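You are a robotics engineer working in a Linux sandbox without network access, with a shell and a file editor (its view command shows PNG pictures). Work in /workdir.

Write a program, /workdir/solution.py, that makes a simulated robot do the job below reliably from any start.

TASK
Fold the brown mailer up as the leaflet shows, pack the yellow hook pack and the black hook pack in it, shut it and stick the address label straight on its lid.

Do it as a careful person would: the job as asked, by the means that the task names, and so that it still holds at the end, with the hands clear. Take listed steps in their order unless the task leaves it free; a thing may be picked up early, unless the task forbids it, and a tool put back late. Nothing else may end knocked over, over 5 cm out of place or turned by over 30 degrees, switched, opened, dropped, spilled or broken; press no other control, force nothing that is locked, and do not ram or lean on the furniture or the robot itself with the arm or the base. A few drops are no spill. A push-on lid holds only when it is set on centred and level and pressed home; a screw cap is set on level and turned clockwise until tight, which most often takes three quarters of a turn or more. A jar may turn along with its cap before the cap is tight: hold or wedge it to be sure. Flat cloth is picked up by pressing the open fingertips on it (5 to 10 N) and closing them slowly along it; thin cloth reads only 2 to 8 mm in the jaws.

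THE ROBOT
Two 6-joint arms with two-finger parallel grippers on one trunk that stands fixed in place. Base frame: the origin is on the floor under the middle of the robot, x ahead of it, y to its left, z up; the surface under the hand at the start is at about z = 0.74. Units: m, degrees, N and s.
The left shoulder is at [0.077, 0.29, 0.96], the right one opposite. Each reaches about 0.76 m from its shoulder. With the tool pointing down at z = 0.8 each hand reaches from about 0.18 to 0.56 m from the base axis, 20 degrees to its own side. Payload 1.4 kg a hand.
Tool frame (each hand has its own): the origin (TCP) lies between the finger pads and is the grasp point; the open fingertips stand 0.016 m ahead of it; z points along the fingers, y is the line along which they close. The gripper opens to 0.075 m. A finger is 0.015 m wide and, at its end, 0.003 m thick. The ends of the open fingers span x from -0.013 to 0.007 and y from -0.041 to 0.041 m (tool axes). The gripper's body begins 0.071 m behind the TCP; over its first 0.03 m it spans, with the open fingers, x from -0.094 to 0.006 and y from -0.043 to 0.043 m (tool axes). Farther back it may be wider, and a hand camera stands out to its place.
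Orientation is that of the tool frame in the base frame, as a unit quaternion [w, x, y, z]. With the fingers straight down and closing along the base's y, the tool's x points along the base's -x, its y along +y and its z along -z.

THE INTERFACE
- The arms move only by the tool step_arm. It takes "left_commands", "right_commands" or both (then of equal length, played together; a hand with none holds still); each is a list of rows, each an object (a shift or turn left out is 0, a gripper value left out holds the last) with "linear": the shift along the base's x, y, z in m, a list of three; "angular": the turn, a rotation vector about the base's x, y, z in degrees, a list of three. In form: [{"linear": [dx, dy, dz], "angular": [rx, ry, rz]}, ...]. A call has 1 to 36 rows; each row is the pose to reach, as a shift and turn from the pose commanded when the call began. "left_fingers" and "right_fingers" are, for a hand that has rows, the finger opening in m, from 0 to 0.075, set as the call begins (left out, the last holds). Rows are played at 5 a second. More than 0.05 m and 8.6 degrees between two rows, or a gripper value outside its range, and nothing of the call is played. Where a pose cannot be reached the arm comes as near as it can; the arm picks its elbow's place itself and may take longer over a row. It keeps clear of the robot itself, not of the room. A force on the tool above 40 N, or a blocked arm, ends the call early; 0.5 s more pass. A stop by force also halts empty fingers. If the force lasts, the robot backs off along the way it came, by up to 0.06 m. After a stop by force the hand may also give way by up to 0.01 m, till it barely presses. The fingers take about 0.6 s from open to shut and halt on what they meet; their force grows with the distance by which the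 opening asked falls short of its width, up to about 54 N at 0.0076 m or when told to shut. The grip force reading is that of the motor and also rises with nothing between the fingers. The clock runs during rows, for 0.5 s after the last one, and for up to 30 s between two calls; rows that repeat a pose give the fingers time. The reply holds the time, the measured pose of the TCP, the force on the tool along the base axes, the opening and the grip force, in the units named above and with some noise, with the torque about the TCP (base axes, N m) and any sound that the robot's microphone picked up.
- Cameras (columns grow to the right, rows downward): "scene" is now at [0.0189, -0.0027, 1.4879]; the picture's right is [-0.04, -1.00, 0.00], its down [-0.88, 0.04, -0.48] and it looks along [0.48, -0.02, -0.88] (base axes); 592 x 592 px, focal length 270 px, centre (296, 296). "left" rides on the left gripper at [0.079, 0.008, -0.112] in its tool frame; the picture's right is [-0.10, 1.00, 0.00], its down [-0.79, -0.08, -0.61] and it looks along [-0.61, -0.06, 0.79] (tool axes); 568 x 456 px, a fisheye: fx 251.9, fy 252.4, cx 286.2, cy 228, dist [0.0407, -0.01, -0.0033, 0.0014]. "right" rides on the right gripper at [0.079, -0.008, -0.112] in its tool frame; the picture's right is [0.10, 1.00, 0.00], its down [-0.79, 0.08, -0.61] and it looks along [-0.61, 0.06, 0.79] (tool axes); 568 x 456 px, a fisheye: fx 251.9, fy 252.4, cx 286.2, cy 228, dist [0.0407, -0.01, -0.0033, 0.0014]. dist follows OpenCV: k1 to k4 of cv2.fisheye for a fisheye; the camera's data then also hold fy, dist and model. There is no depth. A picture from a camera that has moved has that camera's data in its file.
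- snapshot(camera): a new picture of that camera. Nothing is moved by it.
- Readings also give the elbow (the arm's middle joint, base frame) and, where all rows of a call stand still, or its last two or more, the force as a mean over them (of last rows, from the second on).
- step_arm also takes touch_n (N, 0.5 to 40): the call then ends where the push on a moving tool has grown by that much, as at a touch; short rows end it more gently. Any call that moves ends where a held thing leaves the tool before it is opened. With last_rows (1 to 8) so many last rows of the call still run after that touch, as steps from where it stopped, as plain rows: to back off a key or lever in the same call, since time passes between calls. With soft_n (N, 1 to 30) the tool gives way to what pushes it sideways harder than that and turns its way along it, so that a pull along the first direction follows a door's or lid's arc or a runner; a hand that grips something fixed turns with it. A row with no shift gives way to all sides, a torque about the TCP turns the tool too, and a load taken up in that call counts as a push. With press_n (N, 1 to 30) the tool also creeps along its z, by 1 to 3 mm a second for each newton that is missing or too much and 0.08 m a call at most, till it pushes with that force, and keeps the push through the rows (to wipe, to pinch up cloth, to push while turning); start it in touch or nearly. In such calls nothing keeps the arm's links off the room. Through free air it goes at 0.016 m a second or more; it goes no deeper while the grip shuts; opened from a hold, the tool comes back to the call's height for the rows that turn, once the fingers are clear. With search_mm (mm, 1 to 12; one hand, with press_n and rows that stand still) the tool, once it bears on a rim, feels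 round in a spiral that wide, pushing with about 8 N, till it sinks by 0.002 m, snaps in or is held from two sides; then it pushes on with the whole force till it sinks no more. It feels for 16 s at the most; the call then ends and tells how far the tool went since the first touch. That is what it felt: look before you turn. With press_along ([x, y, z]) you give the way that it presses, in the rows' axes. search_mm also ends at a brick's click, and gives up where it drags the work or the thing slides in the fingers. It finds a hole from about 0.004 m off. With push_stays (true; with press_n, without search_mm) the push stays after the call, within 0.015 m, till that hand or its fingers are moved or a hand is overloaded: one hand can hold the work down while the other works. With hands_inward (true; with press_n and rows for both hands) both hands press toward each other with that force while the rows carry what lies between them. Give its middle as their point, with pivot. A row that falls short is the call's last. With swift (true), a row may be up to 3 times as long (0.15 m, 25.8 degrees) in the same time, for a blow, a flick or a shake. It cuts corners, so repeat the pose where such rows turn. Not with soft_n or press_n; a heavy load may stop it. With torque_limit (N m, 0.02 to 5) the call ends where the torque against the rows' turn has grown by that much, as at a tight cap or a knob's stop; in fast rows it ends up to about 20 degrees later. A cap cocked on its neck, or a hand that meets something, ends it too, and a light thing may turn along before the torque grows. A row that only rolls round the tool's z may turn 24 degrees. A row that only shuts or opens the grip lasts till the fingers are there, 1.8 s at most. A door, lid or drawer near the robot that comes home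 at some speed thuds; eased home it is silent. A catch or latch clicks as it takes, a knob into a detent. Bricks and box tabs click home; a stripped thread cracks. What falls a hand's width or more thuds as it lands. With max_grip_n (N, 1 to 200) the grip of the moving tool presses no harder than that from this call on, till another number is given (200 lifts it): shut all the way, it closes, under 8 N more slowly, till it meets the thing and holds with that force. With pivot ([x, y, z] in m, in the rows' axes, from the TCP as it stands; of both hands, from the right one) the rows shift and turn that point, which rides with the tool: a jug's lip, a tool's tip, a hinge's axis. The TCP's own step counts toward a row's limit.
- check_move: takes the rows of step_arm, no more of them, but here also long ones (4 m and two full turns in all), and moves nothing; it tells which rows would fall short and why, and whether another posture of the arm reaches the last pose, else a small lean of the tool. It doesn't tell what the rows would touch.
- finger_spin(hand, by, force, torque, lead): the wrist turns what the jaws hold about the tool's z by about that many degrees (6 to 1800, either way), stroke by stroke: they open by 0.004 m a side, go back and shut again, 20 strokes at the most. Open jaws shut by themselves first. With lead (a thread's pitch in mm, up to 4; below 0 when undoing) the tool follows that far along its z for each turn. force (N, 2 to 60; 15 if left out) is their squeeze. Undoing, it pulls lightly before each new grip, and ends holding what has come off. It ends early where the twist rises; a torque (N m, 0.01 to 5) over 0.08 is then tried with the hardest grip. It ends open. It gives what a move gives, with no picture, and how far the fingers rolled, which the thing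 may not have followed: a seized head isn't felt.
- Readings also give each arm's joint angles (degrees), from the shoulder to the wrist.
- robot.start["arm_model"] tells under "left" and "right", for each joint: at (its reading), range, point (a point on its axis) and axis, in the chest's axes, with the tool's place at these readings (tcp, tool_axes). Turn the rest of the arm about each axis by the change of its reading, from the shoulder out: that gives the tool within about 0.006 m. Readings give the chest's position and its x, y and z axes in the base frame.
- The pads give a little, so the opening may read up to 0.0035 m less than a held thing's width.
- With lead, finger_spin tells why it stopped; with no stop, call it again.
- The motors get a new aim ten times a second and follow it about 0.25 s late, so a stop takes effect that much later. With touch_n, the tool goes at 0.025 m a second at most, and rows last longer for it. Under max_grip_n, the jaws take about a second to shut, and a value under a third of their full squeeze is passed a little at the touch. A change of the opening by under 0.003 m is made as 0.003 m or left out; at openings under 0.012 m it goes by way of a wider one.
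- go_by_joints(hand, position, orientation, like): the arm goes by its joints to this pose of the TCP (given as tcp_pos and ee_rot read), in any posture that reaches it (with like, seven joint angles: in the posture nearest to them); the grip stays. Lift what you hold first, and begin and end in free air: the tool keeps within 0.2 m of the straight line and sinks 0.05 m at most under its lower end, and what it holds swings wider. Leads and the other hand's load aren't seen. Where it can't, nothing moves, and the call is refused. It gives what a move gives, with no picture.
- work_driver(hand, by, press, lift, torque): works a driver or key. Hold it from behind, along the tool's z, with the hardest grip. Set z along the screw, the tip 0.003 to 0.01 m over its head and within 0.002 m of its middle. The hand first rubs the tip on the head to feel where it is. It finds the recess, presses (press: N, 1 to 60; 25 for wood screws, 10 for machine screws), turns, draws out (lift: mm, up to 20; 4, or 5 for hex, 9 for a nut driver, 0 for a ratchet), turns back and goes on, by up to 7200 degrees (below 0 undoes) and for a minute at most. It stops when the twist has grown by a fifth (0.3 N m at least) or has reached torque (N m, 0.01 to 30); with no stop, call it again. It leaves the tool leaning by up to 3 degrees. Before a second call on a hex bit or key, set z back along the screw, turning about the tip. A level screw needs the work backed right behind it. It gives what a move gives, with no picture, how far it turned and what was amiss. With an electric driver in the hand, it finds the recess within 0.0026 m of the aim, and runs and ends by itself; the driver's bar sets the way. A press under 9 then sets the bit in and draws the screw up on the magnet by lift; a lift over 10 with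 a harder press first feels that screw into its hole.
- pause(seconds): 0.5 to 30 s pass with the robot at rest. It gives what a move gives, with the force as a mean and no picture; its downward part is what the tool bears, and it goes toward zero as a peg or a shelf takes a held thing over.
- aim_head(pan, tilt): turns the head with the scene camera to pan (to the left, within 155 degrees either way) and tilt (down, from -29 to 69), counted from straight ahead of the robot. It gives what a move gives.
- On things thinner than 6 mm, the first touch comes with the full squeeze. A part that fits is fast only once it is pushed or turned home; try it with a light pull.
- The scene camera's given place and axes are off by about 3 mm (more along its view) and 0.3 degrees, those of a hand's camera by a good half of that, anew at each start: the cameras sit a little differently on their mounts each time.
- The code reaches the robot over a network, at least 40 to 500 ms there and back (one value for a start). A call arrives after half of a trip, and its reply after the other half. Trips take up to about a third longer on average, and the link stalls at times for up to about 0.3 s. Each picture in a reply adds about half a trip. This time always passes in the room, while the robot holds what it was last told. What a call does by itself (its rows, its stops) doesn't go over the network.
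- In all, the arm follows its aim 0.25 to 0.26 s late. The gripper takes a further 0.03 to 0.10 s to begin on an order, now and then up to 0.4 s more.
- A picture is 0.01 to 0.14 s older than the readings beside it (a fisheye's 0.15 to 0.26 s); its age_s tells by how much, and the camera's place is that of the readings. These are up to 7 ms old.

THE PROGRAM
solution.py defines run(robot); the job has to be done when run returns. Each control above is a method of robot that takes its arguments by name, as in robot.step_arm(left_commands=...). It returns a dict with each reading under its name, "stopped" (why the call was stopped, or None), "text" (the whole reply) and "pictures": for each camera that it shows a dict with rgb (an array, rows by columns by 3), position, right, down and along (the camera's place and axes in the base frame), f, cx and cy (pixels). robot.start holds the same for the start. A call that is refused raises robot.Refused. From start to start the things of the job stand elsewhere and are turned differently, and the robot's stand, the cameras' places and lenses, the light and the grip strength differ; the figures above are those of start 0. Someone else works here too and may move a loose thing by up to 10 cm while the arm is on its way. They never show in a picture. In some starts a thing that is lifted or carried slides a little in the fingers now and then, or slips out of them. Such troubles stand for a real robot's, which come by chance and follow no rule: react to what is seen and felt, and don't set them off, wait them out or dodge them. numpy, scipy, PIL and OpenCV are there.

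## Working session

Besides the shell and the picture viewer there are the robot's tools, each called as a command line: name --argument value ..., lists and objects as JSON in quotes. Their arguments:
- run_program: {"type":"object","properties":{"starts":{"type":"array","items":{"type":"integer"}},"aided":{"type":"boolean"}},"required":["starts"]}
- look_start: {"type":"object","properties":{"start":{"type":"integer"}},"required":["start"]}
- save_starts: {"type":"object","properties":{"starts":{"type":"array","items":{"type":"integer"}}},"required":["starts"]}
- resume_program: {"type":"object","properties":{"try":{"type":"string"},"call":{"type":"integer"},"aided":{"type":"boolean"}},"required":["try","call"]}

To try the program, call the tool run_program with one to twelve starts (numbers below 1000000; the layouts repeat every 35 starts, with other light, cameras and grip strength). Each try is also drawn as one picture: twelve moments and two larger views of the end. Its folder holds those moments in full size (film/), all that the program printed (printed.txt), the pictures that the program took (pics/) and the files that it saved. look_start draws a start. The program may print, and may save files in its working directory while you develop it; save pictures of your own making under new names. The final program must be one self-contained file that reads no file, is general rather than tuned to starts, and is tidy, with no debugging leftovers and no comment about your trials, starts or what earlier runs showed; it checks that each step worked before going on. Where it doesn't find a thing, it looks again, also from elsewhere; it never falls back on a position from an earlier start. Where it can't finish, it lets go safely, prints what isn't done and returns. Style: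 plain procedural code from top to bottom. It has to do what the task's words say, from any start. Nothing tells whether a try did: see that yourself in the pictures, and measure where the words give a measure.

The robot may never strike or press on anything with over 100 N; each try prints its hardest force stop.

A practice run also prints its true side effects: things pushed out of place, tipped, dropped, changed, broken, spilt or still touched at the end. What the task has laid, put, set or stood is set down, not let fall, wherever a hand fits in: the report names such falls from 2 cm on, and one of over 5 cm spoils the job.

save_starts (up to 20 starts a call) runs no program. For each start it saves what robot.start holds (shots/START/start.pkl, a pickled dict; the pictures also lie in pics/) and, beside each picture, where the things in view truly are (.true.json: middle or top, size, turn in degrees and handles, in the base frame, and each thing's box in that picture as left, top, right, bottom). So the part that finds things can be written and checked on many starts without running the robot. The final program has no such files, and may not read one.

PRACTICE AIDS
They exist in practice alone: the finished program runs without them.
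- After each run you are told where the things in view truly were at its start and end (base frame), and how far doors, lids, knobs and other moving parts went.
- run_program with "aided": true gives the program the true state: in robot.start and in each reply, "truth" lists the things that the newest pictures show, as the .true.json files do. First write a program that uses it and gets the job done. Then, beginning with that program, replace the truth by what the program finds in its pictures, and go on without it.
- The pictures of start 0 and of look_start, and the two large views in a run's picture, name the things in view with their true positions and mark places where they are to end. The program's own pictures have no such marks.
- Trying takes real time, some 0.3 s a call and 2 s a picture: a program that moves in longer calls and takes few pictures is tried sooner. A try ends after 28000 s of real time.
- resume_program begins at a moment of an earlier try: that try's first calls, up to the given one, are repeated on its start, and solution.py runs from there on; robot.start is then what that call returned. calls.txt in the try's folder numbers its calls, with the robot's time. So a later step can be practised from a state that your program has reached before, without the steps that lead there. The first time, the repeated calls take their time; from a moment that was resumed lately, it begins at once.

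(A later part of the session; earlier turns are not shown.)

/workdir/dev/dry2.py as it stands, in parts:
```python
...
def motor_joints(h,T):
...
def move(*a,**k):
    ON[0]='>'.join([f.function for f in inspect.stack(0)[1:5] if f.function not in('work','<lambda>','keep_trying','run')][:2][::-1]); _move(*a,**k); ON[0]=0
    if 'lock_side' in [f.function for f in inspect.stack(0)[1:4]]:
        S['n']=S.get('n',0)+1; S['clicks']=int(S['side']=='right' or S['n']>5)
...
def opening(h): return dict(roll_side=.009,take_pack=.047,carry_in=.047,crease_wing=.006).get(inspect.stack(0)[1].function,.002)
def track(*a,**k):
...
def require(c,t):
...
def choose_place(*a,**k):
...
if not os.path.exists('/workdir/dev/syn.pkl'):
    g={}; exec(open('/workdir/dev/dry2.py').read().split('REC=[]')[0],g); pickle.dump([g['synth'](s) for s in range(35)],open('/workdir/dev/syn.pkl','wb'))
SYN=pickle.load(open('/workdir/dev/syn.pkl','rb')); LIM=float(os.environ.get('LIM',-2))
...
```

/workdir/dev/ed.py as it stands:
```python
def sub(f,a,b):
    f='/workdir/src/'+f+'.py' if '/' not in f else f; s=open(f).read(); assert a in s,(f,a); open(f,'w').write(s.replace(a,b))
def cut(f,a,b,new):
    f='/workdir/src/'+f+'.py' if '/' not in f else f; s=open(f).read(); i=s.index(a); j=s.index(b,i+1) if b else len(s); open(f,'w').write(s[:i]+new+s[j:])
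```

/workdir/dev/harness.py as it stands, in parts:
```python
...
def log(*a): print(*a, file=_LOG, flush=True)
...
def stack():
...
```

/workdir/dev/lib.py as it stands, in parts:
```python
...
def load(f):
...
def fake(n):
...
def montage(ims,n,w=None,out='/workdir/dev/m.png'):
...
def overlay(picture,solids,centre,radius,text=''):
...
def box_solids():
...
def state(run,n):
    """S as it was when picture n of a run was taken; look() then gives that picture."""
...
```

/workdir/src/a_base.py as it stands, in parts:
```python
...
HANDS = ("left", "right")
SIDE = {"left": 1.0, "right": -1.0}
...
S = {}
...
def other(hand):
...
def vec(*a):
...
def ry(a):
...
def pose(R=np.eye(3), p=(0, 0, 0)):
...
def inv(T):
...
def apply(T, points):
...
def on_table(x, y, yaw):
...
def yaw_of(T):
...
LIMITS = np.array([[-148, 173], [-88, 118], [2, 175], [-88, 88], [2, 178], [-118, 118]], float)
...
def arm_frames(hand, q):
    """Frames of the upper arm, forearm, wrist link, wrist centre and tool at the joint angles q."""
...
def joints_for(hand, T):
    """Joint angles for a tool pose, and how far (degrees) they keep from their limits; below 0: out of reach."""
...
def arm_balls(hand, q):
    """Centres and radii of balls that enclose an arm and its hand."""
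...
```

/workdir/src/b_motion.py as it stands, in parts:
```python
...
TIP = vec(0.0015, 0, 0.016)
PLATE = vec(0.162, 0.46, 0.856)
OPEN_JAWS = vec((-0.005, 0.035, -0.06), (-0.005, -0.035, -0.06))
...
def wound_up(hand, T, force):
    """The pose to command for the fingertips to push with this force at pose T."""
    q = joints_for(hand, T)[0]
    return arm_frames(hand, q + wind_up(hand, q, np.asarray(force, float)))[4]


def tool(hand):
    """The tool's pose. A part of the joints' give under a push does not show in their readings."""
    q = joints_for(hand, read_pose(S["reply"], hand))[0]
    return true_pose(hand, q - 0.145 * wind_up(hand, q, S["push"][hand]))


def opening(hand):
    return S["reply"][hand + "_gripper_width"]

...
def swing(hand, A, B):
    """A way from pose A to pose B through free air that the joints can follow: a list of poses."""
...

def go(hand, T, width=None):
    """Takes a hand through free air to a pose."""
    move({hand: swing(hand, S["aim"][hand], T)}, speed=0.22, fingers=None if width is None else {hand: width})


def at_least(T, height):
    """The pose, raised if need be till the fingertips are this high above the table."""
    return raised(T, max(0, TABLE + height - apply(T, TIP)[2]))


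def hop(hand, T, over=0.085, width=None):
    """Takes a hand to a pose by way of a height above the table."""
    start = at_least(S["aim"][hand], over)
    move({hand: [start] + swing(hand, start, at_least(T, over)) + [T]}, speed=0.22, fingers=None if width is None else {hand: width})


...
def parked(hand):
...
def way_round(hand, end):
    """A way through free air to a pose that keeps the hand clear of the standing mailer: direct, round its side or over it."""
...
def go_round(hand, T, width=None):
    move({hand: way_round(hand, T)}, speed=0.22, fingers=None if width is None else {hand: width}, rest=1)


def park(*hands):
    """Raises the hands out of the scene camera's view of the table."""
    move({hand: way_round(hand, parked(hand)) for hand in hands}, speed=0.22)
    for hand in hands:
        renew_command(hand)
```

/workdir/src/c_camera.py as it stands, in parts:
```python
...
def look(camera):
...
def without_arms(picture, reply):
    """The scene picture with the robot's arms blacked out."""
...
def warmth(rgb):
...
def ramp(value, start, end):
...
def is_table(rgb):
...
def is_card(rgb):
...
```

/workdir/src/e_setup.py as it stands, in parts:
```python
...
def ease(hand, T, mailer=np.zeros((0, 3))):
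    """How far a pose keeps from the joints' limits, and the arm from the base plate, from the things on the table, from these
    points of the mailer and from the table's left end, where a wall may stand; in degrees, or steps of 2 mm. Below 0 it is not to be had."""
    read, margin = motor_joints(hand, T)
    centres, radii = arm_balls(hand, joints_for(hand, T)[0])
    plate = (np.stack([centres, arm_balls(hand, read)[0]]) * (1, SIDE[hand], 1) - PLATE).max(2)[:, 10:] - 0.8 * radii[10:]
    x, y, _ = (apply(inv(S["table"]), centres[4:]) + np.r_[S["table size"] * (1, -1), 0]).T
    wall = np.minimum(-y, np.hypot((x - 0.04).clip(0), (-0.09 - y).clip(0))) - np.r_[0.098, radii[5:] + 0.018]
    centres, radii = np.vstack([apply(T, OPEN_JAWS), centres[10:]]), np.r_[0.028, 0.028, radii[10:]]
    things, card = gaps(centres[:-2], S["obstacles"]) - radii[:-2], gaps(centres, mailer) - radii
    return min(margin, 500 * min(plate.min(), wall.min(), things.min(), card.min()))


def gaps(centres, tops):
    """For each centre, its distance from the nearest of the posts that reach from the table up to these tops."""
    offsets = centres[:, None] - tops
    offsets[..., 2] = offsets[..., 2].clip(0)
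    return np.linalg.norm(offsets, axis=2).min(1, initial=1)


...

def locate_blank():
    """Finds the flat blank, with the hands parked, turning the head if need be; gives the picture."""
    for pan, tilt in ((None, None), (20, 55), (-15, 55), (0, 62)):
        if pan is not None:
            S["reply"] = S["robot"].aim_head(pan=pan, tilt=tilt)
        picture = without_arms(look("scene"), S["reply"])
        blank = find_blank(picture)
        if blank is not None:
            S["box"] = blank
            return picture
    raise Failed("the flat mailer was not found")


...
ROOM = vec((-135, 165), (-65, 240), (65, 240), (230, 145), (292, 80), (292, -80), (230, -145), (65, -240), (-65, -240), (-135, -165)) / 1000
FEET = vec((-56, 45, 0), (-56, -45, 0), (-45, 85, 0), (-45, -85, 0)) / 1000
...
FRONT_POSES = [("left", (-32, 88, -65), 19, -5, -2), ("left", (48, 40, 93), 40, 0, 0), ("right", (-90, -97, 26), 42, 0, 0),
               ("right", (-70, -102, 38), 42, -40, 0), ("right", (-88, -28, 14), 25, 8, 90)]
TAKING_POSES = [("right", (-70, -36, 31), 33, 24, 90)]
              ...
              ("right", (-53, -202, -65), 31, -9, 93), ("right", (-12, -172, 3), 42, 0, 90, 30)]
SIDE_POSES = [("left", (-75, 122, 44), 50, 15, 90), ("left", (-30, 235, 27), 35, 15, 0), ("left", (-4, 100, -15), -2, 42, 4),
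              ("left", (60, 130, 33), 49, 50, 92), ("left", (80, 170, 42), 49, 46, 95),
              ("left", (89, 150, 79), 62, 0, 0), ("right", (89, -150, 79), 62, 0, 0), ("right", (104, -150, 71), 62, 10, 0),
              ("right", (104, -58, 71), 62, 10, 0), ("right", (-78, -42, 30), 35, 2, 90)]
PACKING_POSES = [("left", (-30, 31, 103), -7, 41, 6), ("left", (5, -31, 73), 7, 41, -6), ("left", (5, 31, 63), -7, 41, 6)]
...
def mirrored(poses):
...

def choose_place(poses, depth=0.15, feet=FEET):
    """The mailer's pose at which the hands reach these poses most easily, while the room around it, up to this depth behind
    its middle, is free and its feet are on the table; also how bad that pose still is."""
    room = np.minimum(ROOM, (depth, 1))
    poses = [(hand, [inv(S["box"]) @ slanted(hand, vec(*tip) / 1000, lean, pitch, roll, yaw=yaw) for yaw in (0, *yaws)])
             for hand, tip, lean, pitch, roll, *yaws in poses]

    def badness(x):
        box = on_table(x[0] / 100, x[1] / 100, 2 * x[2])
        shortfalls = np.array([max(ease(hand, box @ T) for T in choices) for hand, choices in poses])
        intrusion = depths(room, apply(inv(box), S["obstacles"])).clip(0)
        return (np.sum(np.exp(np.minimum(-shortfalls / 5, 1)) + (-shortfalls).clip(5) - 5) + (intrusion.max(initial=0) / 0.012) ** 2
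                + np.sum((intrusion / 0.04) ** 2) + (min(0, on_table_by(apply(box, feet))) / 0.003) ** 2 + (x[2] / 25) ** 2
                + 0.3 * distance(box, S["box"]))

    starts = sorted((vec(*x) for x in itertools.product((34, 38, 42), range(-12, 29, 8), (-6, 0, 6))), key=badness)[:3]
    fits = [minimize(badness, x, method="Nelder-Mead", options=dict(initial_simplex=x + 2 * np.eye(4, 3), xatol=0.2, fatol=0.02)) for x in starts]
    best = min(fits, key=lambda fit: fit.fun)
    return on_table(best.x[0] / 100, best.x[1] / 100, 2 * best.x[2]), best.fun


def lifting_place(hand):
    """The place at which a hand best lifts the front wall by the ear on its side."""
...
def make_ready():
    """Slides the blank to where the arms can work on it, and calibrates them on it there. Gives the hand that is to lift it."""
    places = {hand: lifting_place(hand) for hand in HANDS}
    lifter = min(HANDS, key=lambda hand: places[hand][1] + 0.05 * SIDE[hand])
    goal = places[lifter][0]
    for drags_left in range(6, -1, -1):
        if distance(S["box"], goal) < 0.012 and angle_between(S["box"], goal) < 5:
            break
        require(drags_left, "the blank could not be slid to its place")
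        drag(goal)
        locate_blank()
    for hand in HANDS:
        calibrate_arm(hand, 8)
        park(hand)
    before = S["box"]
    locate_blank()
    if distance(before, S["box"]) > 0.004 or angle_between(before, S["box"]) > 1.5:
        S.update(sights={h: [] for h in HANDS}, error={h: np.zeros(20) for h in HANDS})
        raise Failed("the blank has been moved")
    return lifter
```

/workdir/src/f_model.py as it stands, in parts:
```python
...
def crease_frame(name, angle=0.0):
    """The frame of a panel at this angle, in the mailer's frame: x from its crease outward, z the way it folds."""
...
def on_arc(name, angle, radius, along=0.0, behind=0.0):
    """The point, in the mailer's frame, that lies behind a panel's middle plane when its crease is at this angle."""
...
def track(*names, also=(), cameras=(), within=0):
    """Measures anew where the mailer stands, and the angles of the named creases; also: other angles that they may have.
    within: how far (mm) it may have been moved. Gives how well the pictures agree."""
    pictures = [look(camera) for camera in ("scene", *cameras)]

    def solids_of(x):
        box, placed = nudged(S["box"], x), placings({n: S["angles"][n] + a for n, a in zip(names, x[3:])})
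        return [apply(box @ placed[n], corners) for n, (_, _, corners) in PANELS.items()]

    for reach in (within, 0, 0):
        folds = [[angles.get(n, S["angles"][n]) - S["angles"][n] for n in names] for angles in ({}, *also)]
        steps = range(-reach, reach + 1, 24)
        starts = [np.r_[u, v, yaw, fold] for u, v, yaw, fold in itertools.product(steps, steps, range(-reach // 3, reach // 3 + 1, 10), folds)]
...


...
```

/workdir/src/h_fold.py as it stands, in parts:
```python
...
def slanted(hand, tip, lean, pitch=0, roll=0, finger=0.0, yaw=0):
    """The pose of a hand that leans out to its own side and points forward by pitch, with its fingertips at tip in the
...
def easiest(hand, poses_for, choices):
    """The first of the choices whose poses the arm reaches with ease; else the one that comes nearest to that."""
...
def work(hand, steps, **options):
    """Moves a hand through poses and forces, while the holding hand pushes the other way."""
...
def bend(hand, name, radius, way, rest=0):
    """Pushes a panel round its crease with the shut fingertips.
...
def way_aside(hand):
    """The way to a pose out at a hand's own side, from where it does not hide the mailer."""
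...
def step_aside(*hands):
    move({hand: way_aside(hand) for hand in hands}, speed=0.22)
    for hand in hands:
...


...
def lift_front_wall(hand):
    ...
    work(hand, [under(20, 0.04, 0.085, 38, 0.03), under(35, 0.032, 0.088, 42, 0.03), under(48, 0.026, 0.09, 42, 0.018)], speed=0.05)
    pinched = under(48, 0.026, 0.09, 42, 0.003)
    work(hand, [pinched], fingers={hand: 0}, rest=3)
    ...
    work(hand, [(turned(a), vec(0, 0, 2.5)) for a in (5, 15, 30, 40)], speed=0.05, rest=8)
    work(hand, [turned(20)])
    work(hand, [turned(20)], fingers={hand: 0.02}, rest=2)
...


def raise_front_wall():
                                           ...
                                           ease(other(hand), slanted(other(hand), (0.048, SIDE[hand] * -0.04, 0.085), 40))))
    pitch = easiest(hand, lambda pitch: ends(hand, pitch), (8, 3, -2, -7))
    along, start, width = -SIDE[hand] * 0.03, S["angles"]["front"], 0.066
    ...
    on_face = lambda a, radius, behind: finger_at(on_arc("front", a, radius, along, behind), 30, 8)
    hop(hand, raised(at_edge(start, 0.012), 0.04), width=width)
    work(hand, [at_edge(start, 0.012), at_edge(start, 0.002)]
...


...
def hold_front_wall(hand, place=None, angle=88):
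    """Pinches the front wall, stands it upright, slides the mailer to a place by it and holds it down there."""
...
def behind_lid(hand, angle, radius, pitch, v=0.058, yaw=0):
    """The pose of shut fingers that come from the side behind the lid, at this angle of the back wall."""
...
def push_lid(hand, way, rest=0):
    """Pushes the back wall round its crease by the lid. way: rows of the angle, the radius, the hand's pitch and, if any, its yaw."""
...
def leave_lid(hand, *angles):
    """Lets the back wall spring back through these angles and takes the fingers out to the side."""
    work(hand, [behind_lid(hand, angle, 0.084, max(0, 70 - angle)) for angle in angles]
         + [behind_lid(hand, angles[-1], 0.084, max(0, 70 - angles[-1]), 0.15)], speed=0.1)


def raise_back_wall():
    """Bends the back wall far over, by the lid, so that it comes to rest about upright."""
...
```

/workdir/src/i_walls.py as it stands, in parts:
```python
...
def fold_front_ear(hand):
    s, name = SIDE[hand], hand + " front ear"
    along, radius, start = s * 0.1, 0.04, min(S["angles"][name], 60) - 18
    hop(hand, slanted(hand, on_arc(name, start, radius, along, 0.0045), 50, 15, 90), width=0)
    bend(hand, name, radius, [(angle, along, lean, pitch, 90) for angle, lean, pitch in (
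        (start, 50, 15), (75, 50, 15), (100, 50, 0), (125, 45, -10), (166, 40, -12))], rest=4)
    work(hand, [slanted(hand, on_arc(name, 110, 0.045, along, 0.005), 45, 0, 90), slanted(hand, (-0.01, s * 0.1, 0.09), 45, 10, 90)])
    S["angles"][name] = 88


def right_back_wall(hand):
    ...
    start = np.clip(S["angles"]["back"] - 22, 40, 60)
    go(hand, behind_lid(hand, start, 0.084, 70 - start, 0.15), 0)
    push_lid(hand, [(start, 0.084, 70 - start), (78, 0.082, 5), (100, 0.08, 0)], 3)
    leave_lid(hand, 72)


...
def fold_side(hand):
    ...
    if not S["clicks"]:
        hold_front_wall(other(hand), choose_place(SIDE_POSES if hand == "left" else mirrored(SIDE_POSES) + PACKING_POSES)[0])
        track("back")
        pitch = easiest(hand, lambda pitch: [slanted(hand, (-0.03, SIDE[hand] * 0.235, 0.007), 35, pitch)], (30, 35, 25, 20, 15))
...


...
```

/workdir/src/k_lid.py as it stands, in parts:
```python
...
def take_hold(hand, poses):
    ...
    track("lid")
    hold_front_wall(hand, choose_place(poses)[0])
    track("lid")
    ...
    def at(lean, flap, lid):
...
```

run_program --starts '[26]' --aided true

```text
start 26: the program ran to its end; ended at 32 s after 61 calls; force stops 0; side effects: none; picture: runs/104_start26/film.png
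truly, at the start (base frame, m): brown mailer middle [0.315, 0.178, 0.741], turned -107.0 degrees; hook pack middle [0.556, 0.42, 0.749], turned 167.0 degrees; brown mailer inside top [0.319, 0.177, 0.743], turned -107.0 degrees; hook pack middle [0.528, 0.318, 0.749], turned -173.0 degrees; address label middle [0.538, -0.2, 0.815], turned -118.0 degrees; brown mailer right inner wall middle [0.261, 0.0, 0.741], turned to 0.0 degrees (shut 90.0, open 0.0); brown mailer right wall top middle [0.271, 0.032, 0.741], turned to 0.0 degrees (shut 90.0, open 0.0); brown mailer right outer wall middle [0.28, 0.064, 0.741], turned to -0.0 degrees (shut 90.0, open 0.0); brown mailer right back ear middle [0.365, 0.048, 0.741], turned to 0.0 degrees (shut 90.0, open 0.0); brown mailer right front ear middle [0.201, 0.098, 0.741], turned to -0.0 degrees (shut 90.0, open 0.0); brown mailer right lid wing middle [0.452, 0.032, 0.741], turned to 0.0 degrees (shut 90.0, open 0.0); brown mailer back wall middle [0.398, 0.152, 0.741], turned to -0.0 degrees (shut 90.0, open 0.0); brown mailer left front ear middle [0.265, 0.308, 0.741], turned to -0.0 degrees (shut 90.0, open 0.0); brown mailer front wall middle [0.232, 0.203, 0.741], turned to 0.0 degrees (shut 90.0, open 0.0); brown mailer left outer wall middle [0.35, 0.292, 0.741], turned to -0.0 degrees (shut 90.0, open 0.0); brown mailer left wall top middle [0.359, 0.324, 0.741], turned to 0.0 degrees (shut 90.0, open 0.0)
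truly, at the end (base frame, m): brown mailer middle [0.315, 0.178, 0.741], turned -107.0 degrees; hook pack middle [0.556, 0.42, 0.749], turned 167.0 degrees; brown mailer inside top [0.319, 0.177, 0.743], turned -107.0 degrees; hook pack middle [0.528, 0.318, 0.749], turned -173.0 degrees; address label middle [0.538, -0.2, 0.815], turned -118.0 degrees; brown mailer right back ear middle [0.365, 0.048, 0.741], turned to 0.0 degrees (shut 90.0, open 0.0); brown mailer right inner wall middle [0.261, 0.0, 0.741], turned to 0.0 degrees (shut 90.0, open 0.0); brown mailer right lid wing middle [0.452, 0.032, 0.741], turned to 0.0 degrees (shut 90.0, open 0.0); brown mailer right wall top middle [0.271, 0.032, 0.741], turned to 0.0 degrees (shut 90.0, open 0.0); brown mailer right outer wall middle [0.28, 0.064, 0.741], turned to -0.0 degrees (shut 90.0, open 0.0); brown mailer back wall middle [0.398, 0.152, 0.741], turned to -0.0 degrees (shut 90.0, open 0.0); brown mailer lid middle [0.48, 0.128, 0.741], turned to -0.0 degrees (shut 90.0, open 0.0); brown mailer right front ear middle [0.201, 0.098, 0.741], turned to -0.0 degrees (shut 90.0, open 0.0); brown mailer tuck flap middle [0.558, 0.104, 0.741], turned to -0.0 degrees (shut 90.0, open 0.0); brown mailer front wall middle [0.232, 0.203, 0.741], turned to 0.0 degrees (shut 90.0, open 0.0); label feeder middle [0.574, -0.219, 0.777], turned -118.0 degrees
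truly, parts that move: brown mailer right inner wall turns from 90 (shut) to 0 (open) degrees: 0 at the start, 0 to 0 on the way, 0 at the end; brown mailer right wall top turns from 90 (shut) to 0 (open) degrees: 0 at the start, 0 to 0 on the way, 0 at the end; brown mailer right outer wall turns from 90 (shut) to 0 (open) degrees: -0 at the start, -0 to -0 on the way, -0 at the end; brown mailer right back ear turns from 90 (shut) to 0 (open) degrees: 0 at the start, 0 to 0 on the way, 0 at the end; brown mailer right front ear turns from 90 (shut) to 0 (open) degrees: -0 at the start, -0 to -0 on the way, -0 at the end; brown mailer right lid wing turns from 90 (shut) to 0 (open) degrees: 0 at the start, 0 to 0 on the way, 0 at the end; brown mailer back wall turns from 90 (shut) to 0 (open) degrees: -0 at the start, -0 to -0 on the way, -0 at the end; brown mailer left front ear turns from 90 (shut) to 0 (open) degrees: -0 at the start, -0 to -0 on the way, -0 at the end
calls 61 t=27
```

```bash
cd /workdir && cat > dev/t1.py <<'E'
exec(open('/workdir/dev/lib.py').read())
fake(0); S['box']=on_table(0,0,0); R=pickle.load(open('runs/104_start26/body.pkl','rb')); out={}
for w,att,z,Ts,txt in R:
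    m=re.search(r"row (\d+): the arm would meet the robot's body",txt)
    if not m: out.setdefault((att,z),[]).append('-'); continue
    i=int(m[1])-1; T=Ts[i]; c,r=arm_balls('right',joints_for('right',T)[0]); p=((c*(1,-1,1)-PLATE).max(1)-.8*r)[10:].min()
    J=apply(T,[(x,s*(w/2+y),z) for s in (1,-1) for x,y,z in ((.007,.025,-.052),(.007,.025,-.071),(.007,.003,.016))])
    out.setdefault((att,z),[]).append('%d(p%d j%d)'%(350-5*i,p*1000,1000*(J*(1,-1,1)-PLATE).max(1).min()))
for k,v in out.items(): print(k,*v)
E
python3 dev/t1.py
```

```text
((25, 8, 90), 0.01) 215(p-10 j17) 220(p-8 j2) 235(p4 j2)
((25, 8, 90), 0.04) 205(p-14 j7) 215(p-10 j-2) 230(p4 j-2)
((25, -7, 90), 0.01) 185(p-11 j5) 195(p-1 j-4) 210(p13 j-4)
((25, -7, 90), 0.04) 185(p-11 j5) 195(p-1 j-4) 210(p13 j-4)
((35, 24, 90), 0.01) 250(p-17 j37) 250(p-17 j19) 265(p-2 j20)
((35, 24, 90), 0.04) 235(p-19 j22) 245(p-9 j14) 260(p5 j15)
((35, 2, 90), 0.01) 200(p-13 j10) 210(p-4 j0) 225(p10 j0)
((35, 2, 90), 0.04) 200(p-13 j10) 205(p-8 j-4) 225(p11 j0)
((50, 15, 90), 0.01) 230(p-12 j30) 235(p-7 j16) 250(p7 j16)
((50, 15, 90), 0.04) 220(p-15 j20) 225(p-10 j6) 240(p-2 j6)
((0, 41, 0), 0.01) 325(p-4 j101) 325(p-4 j101) 325(p-4 j101)
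((0, 41, 0), 0.04) 325(p-4 j101) 325(p-4 j101) 325(p-4 j101)
((42, 0, 0), 0.01) 260(p-4 j92) 260(p-4 j92) 260(p-4 j92)
((42, 0, 0), 0.04) 245(p-4 j77) 245(p-4 j77) 245(p-4 j77)
((10, 60, 90), 0.01) 350(p-6 j102) 350(p-6 j92) 350(p-6 j84)
((10, 60, 90), 0.04) 345(p-11 j97) 345(p-11 j87) 345(p-11 j79)
((35, 24, 45), 0.01) 255(p-11 j41) 255(p-11 j24) 255(p-11 j12)
((35, 24, 45), 0.04) 255(p-11 j41) 255(p-11 j24) 255(p-11 j12)
```

```bash
cd /workdir && grep "track\|=====" runs/103_start26/log.txt | grep -v PIC | tail -22 | cut -c1-110 | head -14; cat > dev/t2.py <<'E'
exec(open('/workdir/dev/lib.py').read())
f=[int(x[-7:-4]) for x in sorted(glob.glob('/workdir/runs/103_start26/st_*.pkl'))]; ims=[]
for n in [k for k in f if 350<k<400][-4:]:
    state('103_start26',n); p=look('scene'); a=track('lid'); print(n,a,S['angles']['lid'],S['angles']['back'],S['angles']['flap'])
    ims.append(overlay(p,box_solids(),S['box'][:3,3]+(0,0,.1),.25,str(n)))
montage(ims,4,330)
E
python3 dev/t2.py
```

```text
===== put_in_pack_yellow t=629 lfe=90 rfe=90 rbe=90 lo=90 lt=85 li=94 ro=90 rt=89 ri=91 lw=10
   track 0.98 box-6,+3,+0 lid 3/1 at [367.5 205.8] 14
   track 0.98 box-6,+3,+0 lid 3/1 at [367.9 205.8] 14
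===== put_in_pack_black t=665 F=90 Lid=1 lfe=90 lo=90 lt=85 li=94 rt=89 lw=10
   track 0.98 box-6,+3,+0 lid 3/1 at [367.8 205.9] 14
   track 0.98 box-6,+2,+1 lid 3/1 at [368.6 204.5] 13
===== fold_wing_left t=754 F=90 Lid=1 lfe=90 lo=90 lt=85 li=94 rt=89 lw=10
   track 0.98 box-6,+2,+1 lid 3/-999 at [368.4 204.4] 13
   track 0.96 box-5,+2,+1 t1 lid 3/1 at [407.   53.2] 2
===== fold_wing_right t=810 F=89 B=89 Lid=-1 rfe=90 rbe=90 lo=90 lt=85 ro=90 rt=88 ri=91 lw=96
   track 0.98 box-5,+2,+1 lid -1/-999 at [406.5  52.1] 2
   track 0.96 box-5,+2,-0 t1 lid -1/-1 at [403.9  68.3] -3
===== fold_flap t=863 F=89 B=89 Lid=-1 lfe=90 lo=90 lt=85 li=94 ro=90 rt=88 lw=96 rw=96
   track 0.73 box-6,+1,-3 lid -38/-999 at [405.4  72.7] -0
352 0.9627754208293418 2.5529112696973093 90 0.0
370 0.9840198064370921 -1.1045383888381388 90 0.0
377 0.9631731618110733 -0.8421993571618209 90 0.0
395 0.7250288835206385 -38.10018190928315 90 0.0
```

View /workdir/dev/m.png

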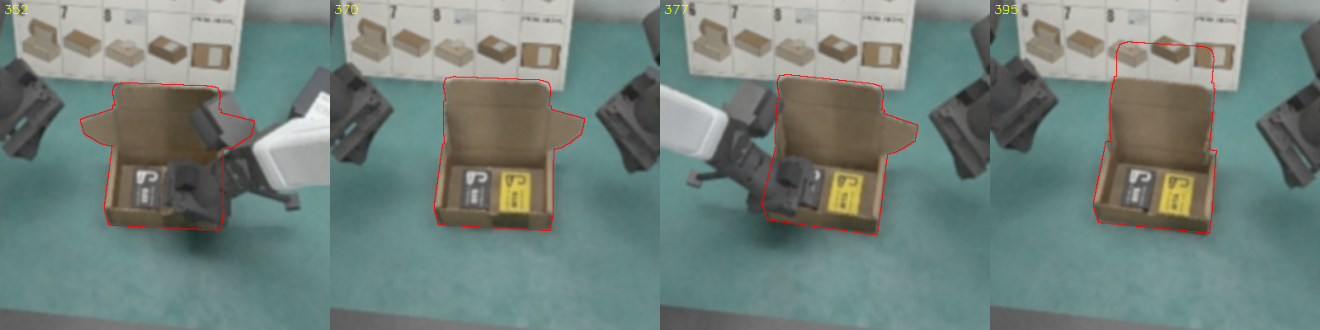

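```bash
cd /workdir && sed -n '/^def redness/,/^def table_colour/p' src/c_camera.py | head -60; sed -n '/^def card_vote/,/^def [a-z]/p;/^def white_vote/,/^def [a-z]/p;/^def fit_solids/,/^def [a-z]/p;/^def is_table/,/^def [a-z]/p' src/*.py
```

```text
def redness(rgb):
    """Above 0 on card, well below 0 on the table top, about 0 on the robot."""
    return (rgb[..., 0] - rgb[..., 1]) / (rgb.sum(-1) + 30)


def warmth(rgb):
    return (rgb[..., 0] - rgb[..., 2]) / (rgb.sum(-1) + 30)


def ramp(value, start, end):
    return np.clip((value - start) / (end - start), 0, 1)


def is_table(rgb):
    return np.minimum(ramp(redness(rgb), -0.025, -0.065), ramp(warmth(rgb), -0.01, -0.05))


def is_yellow(rgb):
    return ramp((np.minimum(rgb[..., 0], rgb[..., 1]) - rgb[..., 2]) / (rgb.sum(-1) + 30), 0.135, 0.175)


def is_card(rgb):
    return ramp(warmth(rgb), 0.025, 0.065) * (1 - is_yellow(rgb))


def card_vote(rgb):
    return is_card(rgb) - 0.85 * is_table(rgb) - 0.15 * (1 - is_card(rgb))


def balance_scene_camera():
    """Finds the scene camera's colour cast from the robot's grey base plate."""
    plate = plan_view(look("scene"), pose(p=(0, 0, PLATE[2])), np.linspace(0.06, 0.14, 9), np.linspace(-0.2, 0.2, 41))
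    grey = np.mean(plate[plate.sum(-1) < 1.2 * np.median(plate.sum(-1))], 0)
    gain = S["gain"]["scene"] / grey
    S["gain"]["scene"] = gain / gain.mean()


def table_colour(picture):
def is_table(rgb):
    return np.minimum(ramp(redness(rgb), -0.025, -0.065), ramp(warmth(rgb), -0.01, -0.05))


def is_yellow(rgb):
def card_vote(rgb):
    return is_card(rgb) - 0.85 * is_table(rgb) - 0.15 * (1 - is_card(rgb))


def balance_scene_camera():
def fit_solids(pictures, vote_of, centre, radius, solids_of, spread, starts=(0,)):
    """Finds the numbers x, each about within its spread of one of the starts, at which the convex solids solids_of(x)
    cover most votes. Also gives how well they then agree with the pictures, from -1 to 1."""
    views = [((vote_of(rgb) * is_seen(rgb)).astype(np.float32), pixels) for rgb, pixels in (gaze(p, centre, radius) for p in pictures)]

    def loss(y, start):
        solids, total = solids_of(start + y * spread), 4 * y @ y
        for vote, pixels in views:
            mask = silhouette(solids, pixels, vote.shape)
            total -= cv2.mean(vote, mask)[0] * cv2.countNonZero(mask)
        return total

    def fit(start):
        y = np.zeros(len(spread))
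        for step in (1, -0.6, 0.25):
            y = minimize(loss, y, (start,), "Nelder-Mead", options=dict(
                initial_simplex=y + step * np.vstack([0 * y, np.eye(len(y))]), xatol=0.02, fatol=3, maxfev=60 * len(y))).x
        return loss(y, start), start + y * spread

    likeliest = sorted(starts, key=lambda start: loss(0 * spread, start))[:3]
    x, agreement = min(map(fit, likeliest), key=lambda found: found[0])[1], []
    for vote, pixels in views:
        mask = silhouette(solids_of(x), pixels, vote.shape)
        inner, outer = cv2.erode(mask, np.ones((15, 15))), cv2.dilate(mask, np.ones((15, 15)))
        clear = np.where(np.abs(vote) > 0.5, np.sign(vote), 0) * (outer - inner) * (2.0 * mask - 1)
        agreement.append(clear.sum() / (np.abs(clear).sum() + 50))
    return x, np.mean(agreement)

# ---------------------------------------------------------------- the flat blank
# The mailer's frame: origin under the middle of its floor, x toward the lid, y to the left, z up.

CARD = 0.003
HALF_OUTLINE = np.array([
    (-117.5, 12), (-117.5, 85), (-116, 85), (-116, 116), (-101, 138), (-63, 138), (-57.5, 138), (-57.5, 149),
    (-52.5, 149), (-49.5, 216), (49.5, 216), (52.5, 149), (57.5, 149), (57.5, 138), (63, 138), (101, 138),
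    (116, 116), (116, 85), (119, 83), (130, 102), (145, 114), (168, 128), (201, 128), (219.5, 78), (227.5, 73),
    (267, 73), (278, 69), (282, 58), (282, 0)]) / 1000
OUTLINE = np.vstack([HALF_OUTLINE, HALF_OUTLINE[::-1] * [1, -1]])


def edge_points(polygon, step=0.004):
def white_vote(rgb):
    """1 on white paper, also between the bars of its print, and -1 elsewhere."""
    white = (1 - is_table(rgb)) * ramp(np.abs(warmth(rgb)), 0.09, 0.05) * ramp(rgb.sum(-1) / is_dark(rgb)[1], 1.05, 1.55)
    return 2 * cv2.morphologyEx(white.astype(np.float32), cv2.MORPH_CLOSE, np.ones((5, 5))) - 1


def yellow_vote(rgb):
```

```bash
cd /workdir && cat > dev/e1.py <<'E'
exec(open('dev/ed.py').read())
cut('e_setup','    centres, radii = arm_balls(hand, joints_for(hand, T)[0])\n    plate','def gaps','''    q = joints_for(hand, T)[0]
    (centres, radii), (thought, _) = arm_balls(hand, q), arm_balls(hand, read)
    x, y, _ = (apply(inv(S["table"]), centres[4:]) + np.r_[S["table size"] * (1, -1), 0]).T
    wall = np.minimum(-y, np.hypot((x - 0.04).clip(0), (-0.09 - y).clip(0))) - np.r_[0.098, radii[5:] + 0.018]
    centres, radii = np.vstack([apply(T, OPEN_JAWS), centres[10:]]), np.r_[0.028, 0.028, radii[10:]]
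    thought = np.vstack([apply(arm_frames(hand, read)[4], OPEN_JAWS), thought[10:]])
    plate = (np.stack([centres, thought]) * (1, SIDE[hand], 1) - PLATE).max(2) - np.r_[0.04, 0.04, 0.8 * radii[2:]]
    things, card = gaps(centres[:-2], S["obstacles"]) - radii[:-2], gaps(centres, mailer) - radii
    return min(margin, 500 * min(plate.min(), wall.min(), things.min(), card.min()))


''')
sub('h_fold','(8, 3, -2, -7))','(8, 3, -1))')
sub('h_fold','at_edge(start, 0.012)','at_edge(start, 0.01)')
sub('i_walls','''    along, radius, start = s * 0.1, 0.04, min(S["angles"][name], 60) - 18
    hop(hand, slanted(hand, on_arc(name, start, radius, along, 0.0045), 50, 15, 90), width=0)
    bend(hand, name, radius, [(angle, along, lean, pitch, 90) for angle, lean, pitch in (
        (start, 50, 15), (75, 50, 15), (100, 50, 0), (125, 45, -10), (166, 40, -12))], rest=4)
    work(hand, [slanted(hand, on_arc(name, 110, 0.045, along, 0.005)''','''    hop(hand, slanted(hand, on_arc(name, -18, 0.039, s * 0.092, 0.0045), 50, 15, 90), width=0)
    bend(hand, name, 0.039, [(angle, s * along, lean, pitch, 90) for angle, along, lean, pitch in (
        (-18, 0.092, 50, 15), (75, 0.092, 50, 15), (100, 0.093, 50, 0), (125, 0.097, 45, -10), (166, 0.1, 40, -12))], rest=4)
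    work(hand, [slanted(hand, on_arc(name, 110, 0.045, s * 0.1, 0.005)''')
sub('e_setup','("left", (-75, 122, 44), 50, 15, 90)','("left", (-68, 121, 36), 50, 15, 90)')
sub('c_camera','''def card_vote(rgb):
    return is_card(rgb) - 0.85 * is_table(rgb) - 0.15 * (1 - is_card(rgb))
''','''def is_paper(rgb):
    return ramp(rgb.sum(-1) / S["table colour"].sum(), 1.15, 1.45) * ramp(warmth(rgb), 0.075, 0.05)


def card_vote(rgb):
    """1 on card, -1 on what can only lie behind it, and about 0 on the hands, which may hide it."""
    card = is_card(rgb) * (1 - is_paper(rgb))
    return card - 0.85 * np.maximum(is_table(rgb), is_paper(rgb)) - 0.15 * (1 - card)
''')
sub('f_model','''    pictures = [look(camera) for camera in ("scene", *cameras)]
''','''    pictures = [look(camera) for camera in ("scene", *cameras)]
    colour = pictures[0]["colour"]
    pictures[0]["colour"] = np.where(is_paper(colour)[..., None] > 0, without_arms(pictures[0], S["reply"])["colour"], colour)
''')
E
python3 dev/e1.py; grep -n "card_vote\|is_seen(rgb):" -A1 src/*.py | grep -v "^--" | cut -c1-150; sed -n '/^def look/,/^def [a-z]/p' src/c_camera.py; cat > dev/t1.py <<'E'
exec(open('/workdir/dev/lib.py').read())
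for run,n in (('103_start15',None),('103_start27',None),('103_start4',None)):
    f=[int(x[-7:-4]) for x in sorted(glob.glob(f'/workdir/runs/{run}/st_*.pkl'))]; state(run,max(k for k in f if k<62))
    print(run,(S['table'][:3,3]@S['table'][:3,:2]-S['table size']*(1,-1))*1000,yaw_of(S['table']))
    for h in HANDS:
        B=S['box']; P,bad=lifting_place(h); S['box']=P; poses=(FRONT_POSES if h=='right' else mirrored(FRONT_POSES))+TAKING_POSES
        Ts=[(g,slanted(g,vec(*t)/1000,*s)) for g,t,*s in poses]
        print(' ',h,'%.0f %.0f %.0f bad %.1f'%(*P[:2,3]*1000,yaw_of(P),bad),[(int(ease(g,T)),int(motor_joints(g,T)[1])) for g,T in Ts],motor_joints(*Ts[3])[0]); S['box']=B
print(LIMITS.T)
E
python3 dev/t1.py
```

```text
src/c_camera.py:37:def is_seen(rgb):
src/c_camera.py-38-    return cv2.erode((rgb.sum(-1) > 1).astype(np.float32), np.ones((5, 5)))
src/c_camera.py:91:def card_vote(rgb):
src/c_camera.py-92-    """1 on card, -1 on what can only lie behind it, and about 0 on the hands, which may hide it."""
src/d_blank.py:60:    rough, _ = search_outline(picture, card_vote, OUTLINE, CARD, range(-180, 180, 3), 0.006)
src/d_blank.py-61-    x, hits = fit_outline(picture, lambda x: inv(nudged(rough, x)) @ picture["pose"], 3, (6, 4, 3, 2), 0)
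src/f_model.py:80:        x, agreement = fit_solids(pictures, card_vote, centre, radius, solids_of, vec(10, 10, 4, *[12] * len(names)), starts)
src/f_model.py-81-        require(agreement > 0.33, "the mailer is not where it was")
def look(camera):
    return developed(S["robot"].snapshot(camera=camera)["pictures"][camera], camera)


def without_arms(picture, reply):
103_start15 [277.3 375.3] 44.74074172973633
  left 348 263 -6 bad 4.1 [(21, 33), (28, 28), (0, 31), (-1, -1), (5, 9), (1, 52)] [-28.3  67.3  76.5  89.1  71.9 -23.5]
  right 363 285 6 bad 0.3 [(27, 60), (26, 26), (11, 60), (15, 15), (14, 20), (11, 52)] [45.1 80.2 40.9 53.5 34.7 53.7]
103_start27 [332.3 399.5] 45.0
  left 360 286 -3 bad 10.4 [(14, 14), (0, 0), (8, 26), (-9, -9), (8, 8), (6, 43)] [-26.7  73.4  64.9  97.7  73.6 -25.6]
  right 405 302 1 bad 30.4 [(33, 44), (8, 8), (23, 58), (0, 0), (-27, -27), (31, 32)] [44.3 87.4 25.9 53.8 35.9 62.9]
103_start4 [272.2 367.7] 45.0
  left 368 192 0 bad 0.8 [(41, 50), (38, 38), (6, 46), (5, 5), (16, 21), (14, 67)] [-18.1  63.8  84.4  82.5  59.  -14.4]
  right 372 271 6 bad 0.1 [(36, 57), (24, 24), (18, 57), (19, 19), (21, 32), (20, 59)] [41.2 77.5 45.6 55.2 32.4 53.8]
[[-148.  -88.    2.  -88.    2. -118.]
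 [ 173.  118.  175.   88.  178.  118.]]
```

```bash
cd /workdir && sed -n '/^def joints_for/,/^def [a-z]/p' src/a_base.py; cat > dev/t1.py <<'E'
exec(open('/workdir/dev/lib.py').read())
for run,hand,lim in (('103_start15','right',70),('103_start27','left',62)):
    f=[int(x[-7:-4]) for x in sorted(glob.glob(f'/workdir/runs/{run}/st_*.pkl'))]; state(run,max(k for k in f if k<lim)); s=SIDE[hand]; name=hand+' front ear'
    print(run,S['box'][:2,3]*1000,yaw_of(S['box']),S['error'][hand])
    for phi in (0,10,20):
        P=slanted(hand, on_arc(name, 48, .026, s * .09, 0.0015), 42, finger=.0015); tip=apply(P,TIP); R=P[:3,:3]@ry(phi); P=pose(R,tip-R@TIP)
        turned = lambda a: S["box"] @ crease_frame("front", a) @ inv(S["box"] @ crease_frame("front")) @ P
        print(phi,(S['box'][:3,:3].T@R[:,2]).round(2),[(int(ease(hand,turned(a))),int(joints_for(hand,turned(a))[1])) for a in (0,15,30,35,40)],(apply(inv(S['box'])@turned(40),TIP)*1000).round(),motor_joints(hand,turned(40))[0])
E
python3 dev/t1.py
```

```text
def joints_for(hand, T):
    """Joint angles for a tool pose, and how far (degrees) they keep from their limits; below 0: out of reach."""
    s = SIDE[hand]
    centre = T[:3, 3] - T[:3, :3] @ WRIST_TO_TCP - vec(0.06, 0.3 * s, 0.96)
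    heading = np.degrees(np.arctan2(centre[1], centre[0]))
    R = rz(-heading) @ T[:3, :3] @ DOWN.T
    pitch = np.degrees(np.arctan2(R[0, 2], R[2, 2]))
    lean = np.degrees(np.arcsin(np.clip(-R[1, 2], -1, 1)))
    roll = np.degrees(np.arctan2(R[1, 0], R[1, 1]))
    x = np.hypot(centre[0], centre[1]) - 0.02 + WRIST * np.sin(np.radians(pitch))
    z = centre[2] + WRIST * np.cos(np.radians(pitch))
    cosine = (x * x + z * z - UPPER ** 2 - FORE ** 2) / (2 * UPPER * FORE)
    bend = np.arccos(np.clip(cosine, -1, 1))
    q2 = np.degrees(np.arctan2(x, z) - np.arctan2(FORE * np.sin(bend), UPPER + FORE * np.cos(bend)))
    q3 = np.degrees(bend) + FORE_BEND
    q = vec(-s * heading, q2, q3, pitch + 180 - q2 - q3, 90 + s * lean, s * roll)
    margin = min(np.min(q - LIMITS[:, 0]), np.min(LIMITS[:, 1] - q), np.degrees(bend) - 12 - 100 * max(0, cosine - 1))
    return q, margin


def arm_balls(hand, q):
103_start15 [366.2 279.7] 9.874680096767904 [-0.3 -0.2  0.9  0.5 -1.1  2.9 -0.5 -0.5 -0.2  6.5 -1.5 -0.5 -0.2 -0.2  0.2 -0.1 -1.   2.   0.3  0.4]
0 [ 0.   0.7 -0.7] [(20, 56), (36, 46), (21, 20), (7, 4), (-17, -19)] [ -70. -102.   38.] [44.  93.3 13.8 75.1 34.7 44.5]
10 [-0.2  0.7 -0.7] [(32, 48), (25, 24), (-25, -27), (-38, -40), (-52, -53)] [ -70. -102.   38.] [43.5 96.1 13.8 88.  28.2 30.8]
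20 [-0.3  0.6 -0.7] [(26, 25), (-24, -26), (-64, -66), (-78, -80), (-93, -94)] [ -70. -102.   38.] [ 43.6  99.5  13.8 105.8  24.   11.5]
103_start27 [363.9 294.3] -5.8361917770710985 [-0.6 -0.1  0.3 -2.2 -2.7  0.6  0.2 -0.3  0.3 -7.3  6.6  0.9  0.1 -0.  -0.2  2.1  2.9 -3.3  1.   0. ]
0 [ 0.  -0.7 -0.7] [(14, 23), (10, 12), (-3, -1), (-8, -6), (-14, -11)] [-70. 102.  38.] [-26.6  77.2  56.7 102.5  75.4 -27. ]
10 [-0.2 -0.7 -0.7] [(14, 16), (0, 2), (-15, -12), (-21, -18), (-28, -25)] [-70. 102.  38.] [-24.5  89.5  39.3 116.8  78.2 -28.4]
20 [-0.3 -0.6 -0.7] [(6, 8), (-9, -6), (-28, -24), (-37, -33), (-46, -44)] [-70. 102.  38.] [-22.4 105.7  13.8 134.9  81.  -29.7]
```

```bash
cd /workdir && cat > dev/e1.py <<'E'
exec(open('dev/ed.py').read())
cut('h_fold','    pinched = under(48, 0.026','    work(hand, [turned(20)])','''    turned = lambda a, T: S["box"] @ crease_frame("front", a) @ inv(S["box"] @ crease_frame("front")) @ T
    skewed = [under(48, 0.026, 0.09, 42, 0.003) @ pose(ry(-skew), TIP - ry(-skew) @ TIP) for skew in (0, 5, 10, 15)]
    pinched = easiest(hand, lambda T: [T, turned(40, T)], skewed)
    top = next((a for a in (40, 37, 34) if ease(hand, turned(a, pinched)) > -3), 31)
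    work(hand, [pinched], fingers={hand: 0}, rest=3)
    require(opening(hand) > 0.001, "the front ear was not caught")
    work(hand, [(turned(a, pinched), vec(0, 0, 2.5)) for a in (5, 15, 27, top)], speed=0.05, rest=8)
''')
sub('h_fold','turned(20)','turned(20, pinched)')
sub('e_setup','''    places = {hand: lifting_place(hand) for hand in HANDS}
''','''    locate_blank()
    places = {hand: lifting_place(hand) for hand in HANDS}
''')
sub('e_setup','def choose_place(poses, depth=0.15, feet=FEET):','def choose_place(poses, depth=0.15, feet=FEET, left=0.24):')
sub('e_setup','''while the room around it, up to this depth behind
    its middle, is free and its feet are on the table; also how bad that pose still is."""
    room = np.minimum(ROOM, (depth, 1))''','''while the room around it, so far behind and left of
    its middle, is free and its feet are on the table; also how bad that pose still is."""
    room = np.minimum(ROOM, (depth, left))''')
sub('i_walls','''        hold_front_wall(other(hand), choose_place(SIDE_POSES if hand == "left" else mirrored(SIDE_POSES) + PACKING_POSES)[0])
''','''        place, _ = choose_place(SIDE_POSES) if hand == "left" else choose_place(mirrored(SIDE_POSES) + PACKING_POSES, left=0.19)
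        hold_front_wall(other(hand), place)
''')
sub('k_lid','choose_place(poses)[0]','choose_place(poses, left=0.15)[0]')
cut('h_fold','    work(hand, [behind_lid(hand, angle, 0.084, max(0, 70 - angle))','def raise_back_wall','''    at = lambda angle, v, yaw: behind_lid(hand, angle, 0.084, max(0, 70 - angle), v, yaw)
    yaw = easiest(hand, lambda yaw: [at(angles[-1], v, yaw) for v in (0.058, 0.15)], (0, 8, 16))
    work(hand, [at(angle, 0.058, yaw * (angle < 105)) for angle in angles] + [at(angles[-1], 0.15, yaw)], speed=0.1)


''')
sub('i_walls','''    go(hand, behind_lid(hand, start, 0.084, 70 - start, 0.15), 0)
    push_lid(hand, [(start, 0.084, 70 - start), (78, 0.082, 5), (100, 0.08, 0)], 3)''','''    yaw = easiest(hand, lambda yaw: [behind_lid(hand, start, 0.084, 70 - start, v, yaw) for v in (0.15, 0.058)], (0, 8, 16))
    go(hand, behind_lid(hand, start, 0.084, 70 - start, 0.15, yaw), 0)
    push_lid(hand, [(start, 0.084, 70 - start, yaw), (78, 0.082, 5, yaw / 2), (100, 0.08, 0)], 3)''')
cut('b_motion','def go(hand','def at_least','''def travel(ways, width=None, rest=0):
    """Takes hands along ways through free air; slowly where there is no room to spare."""
    roomy = all(ease(hand, T) > 0 for hand, way in ways.items() for T in way)
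    move(ways, speed=0.22 if roomy else 0.1, fingers=None if width is None else dict.fromkeys(ways, width), rest=rest)


def go(hand, T, width=None):
    travel({hand: swing(hand, S["aim"][hand], T)}, width)


''')
sub('b_motion','''    move({hand: [start] + swing(hand, start, at_least(T, over)) + [T]}, speed=0.22, fingers=None if width is None else {hand: width})''','''    travel({hand: [start] + swing(hand, start, at_least(T, over)) + [T]}, width)''')
sub('b_motion','''    move({hand: way_round(hand, T)}, speed=0.22, fingers=None if width is None else {hand: width}, rest=1)''','''    travel({hand: way_round(hand, T)}, width, rest=1)''')
sub('b_motion','''    move({hand: way_round(hand, parked(hand)) for hand in hands}, speed=0.22)''','''    travel({hand: way_round(hand, parked(hand)) for hand in hands})''')
sub('h_fold','''    move({hand: way_aside(hand) for hand in hands}, speed=0.22)''','''    travel({hand: way_aside(hand) for hand in hands})''')
sub('dev/dry2.py',"if f.function not in('work',","if f.function not in('travel','work',")
sub('dev/dry2.py',"inspect.stack(0)[1:5]","inspect.stack(0)[1:6]")
E
python3 dev/e1.py; cat > dev/upd_syn.py <<'E'
import pickle,glob,numpy as np
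SYN=pickle.load(open('/workdir/dev/syn.pkl','rb')); done=[]
for s in range(35):
    for d in sorted(glob.glob(f'/workdir/runs/1[0-9][0-9]_start{s}'))[::-1]:
        c=glob.glob(d+'/ck_*_fold_front_wall.pkl')
        if c:
            R=pickle.load(open(c[0],'rb'))[2]
            for k in ('table','table size','obstacles','box'): SYN[s][0][k]=R[k]
            done.append(s); break
print(done); pickle.dump(SYN,open('/workdir/dev/syn.pkl','wb'))
E
python3 dev/upd_syn.py; cat > dev/t_track2.py <<'E'
exec(open('/workdir/dev/lib.py').read())
from multiprocessing import Pool
def one(run):
    L=open(f'/workdir/runs/{run}/log.txt').read().split('\n'); out=[]
    for i,l in enumerate(L):
        m=re.match(r'(\d+) \S*track PIC scene',l)
        if m and L[i+1].startswith('   track'):
            old=L[i+1].split(); names=[n for n in ('front','back','lid','flap') if n in old]
            try: t=state(run,int(m[1])); a=track(*names)
            except Exception as e: out.append(f'{run} {m[1]} {e} {L[i+1][:60]}'); continue
            x,y=map(float,re.search(r'at \[\s*(\S+)\s+(\S+?)\s*\]',L[i+1]).groups()); d=S['box'][:2,3]*1000-(x,y)
            da=[S['angles'][n]-float(old[old.index(n)+1].split('/')[0]) for n in names]
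            if np.abs(d).max()>1.5 or np.abs(da+[0]).max()>3 or a<float(old[1])-.08: out.append(f'{run[4:]} {m[1]} {" ".join(old[1:-4])} -> {a:.2f} d{d} {np.round(da)}')
    return out
with Pool(2) as P:
    for o in P.map(one,['103_start26','103_start3','103_start19','103_start4','102_start31','102_start9']): print(*o,sep='\n')
E
export OMP_NUM_THREADS=1 OPENBLAS_NUM_THREADS=1; python3 dev/t_track2.py | cut -c1-130;  LIM=-3 python3 dev/dry2.py 4 15 19 26 27 2>&1 | cut -c1-170
```

```text
[1, 3, 4, 7, 9, 15, 19, 26, 27, 31]
start26 153 0.95 box-5,+2,+1 front 47/-999 back 44/-999 lid -2/-999 -> 0.95 d[-0.2  0.6] [ 0. -5. -4.]
start26 395 0.73 box-6,+1,-3 lid -38/-999 -> 0.94 d[-0.1 -1.1] [38.]
start26 416 0.75 box-7,+1,-2 lid -38/-999 -> 0.68 d[0.1 0. ] [4.]
start26 423 0.71 box-5,+2,-2 t1 lid -38/-0 -> 0.63 d[-0.4  0.3] [3.]
start26 437 0.74 box-7,+1,-2 lid -37/-999 -> 0.67 d[-0.4  0.1] [4.]
start3 101 0.96 box-2,-2,+0 back 42/-999 -> 0.96 d[-0.5  0.5] [-5.]
start3 112 0.96 box-3,-3,+0 front 46/-999 back 42/-999 lid -4/-999 -> 0.96 d[-1.2 -0.3] [  1. -14.  19.]
start19 153 0.94 box+1,-2,+0 front 49/-999 back 70/-999 lid 14/1 at -> 0.81 d[0.7 2.3] [ -0. -82.  17.]
start4 217 0.94 box+4,-4,+0 lid 1/-999 right outer 1/-999 right top 6/-999 right inner 14/-999 -> 0.91 d[-1.7 -0.1] [-1.]
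start31 110 0.92 box+1,-0,+0 front 49/-999 back 44/-999 lid 1/-999 -> 0.93 d[-0.7  0. ] [  0.  -0. -10.]
start31 144 0.72 box+1,-4,-0 -> 0.67 d[-0.5  1.7] []
start31 348 0.97 box-0,-1,-0 lid -2/-999 flap 59/-999 at -> 0.97 d[ 0. -0.] [ 0. -6.]
start31 351 0.94 box-1,-0,+0 lid -2/-3 flap 69/-999 -> 0.94 d[-0.2 -0.1] [-0.  3.]
start9 115 0.97 box+3,-0,-0 front 48/-999 back 44/-999 lid -1/-999 -> 0.97 d[-0.3 -0.1] [ 1. -2. -4.]
start9 349 0.93 box+3,-1,-1 lid -2/-999 flap 55/-999 -> 0.93 d[-0.2  0.2] [ 0. -3.]
start9 352 0.92 box+2,+0,+1 lid -3/-4 flap 66/-999 -> 0.93 d[ 0.4 -0. ] [  0. -12.]
4 d(37,26,6)(43,10,12)(42,9,5)(42,10,5)(39,13,-3)
    -8 card l pack_yellow:packed>park (30, 55, 165)
15 dd(36,29,5)(37,18,7)(42,10,6)(41,10,6)FAILED a pack is out of reach(39,13,-3)
    -40 j r front_wall:raise_front_wall>let_go (22, -63, 88)
19 ddddddFAILED the blank could not be slid to its place(48,11,82)ddddddFAILED the blank could not be slid to its place(48,11,82)(44,8,4)(44,13,5)draw(44,5,-3)
    -110 j r side_left:fold_side>hold_front_wall (-130, 43, 23)
    -13 obs l side_left:fold_side>fold_back_ear (87, 151, -33)
    -13 obs r side_right:fold_back_ear>hop (79, -170, 44)
    -6 wall l pack_black:seek>park (169, 282, 251)
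26 d(34,9,14)(38,4,-4)(35,-13,-13)(36,19,12)turn(40,6,1)
27 d(36,29,-4)(42,20,15)(41,17,7)(38,21,11)turnFAILED a pack is out of reach(44,14,-1)
    -13 j r stick_label:stick_label>lay_label (272, -41, 75)
    -5 j l shut_lid:shut_lid>go (56, 120, 229)
    -5 j l wing_left:crease_wing>hop (75, 147, 144)
    -5 j l side_left:fold_back_ear>hop (84, 170, 53)
```

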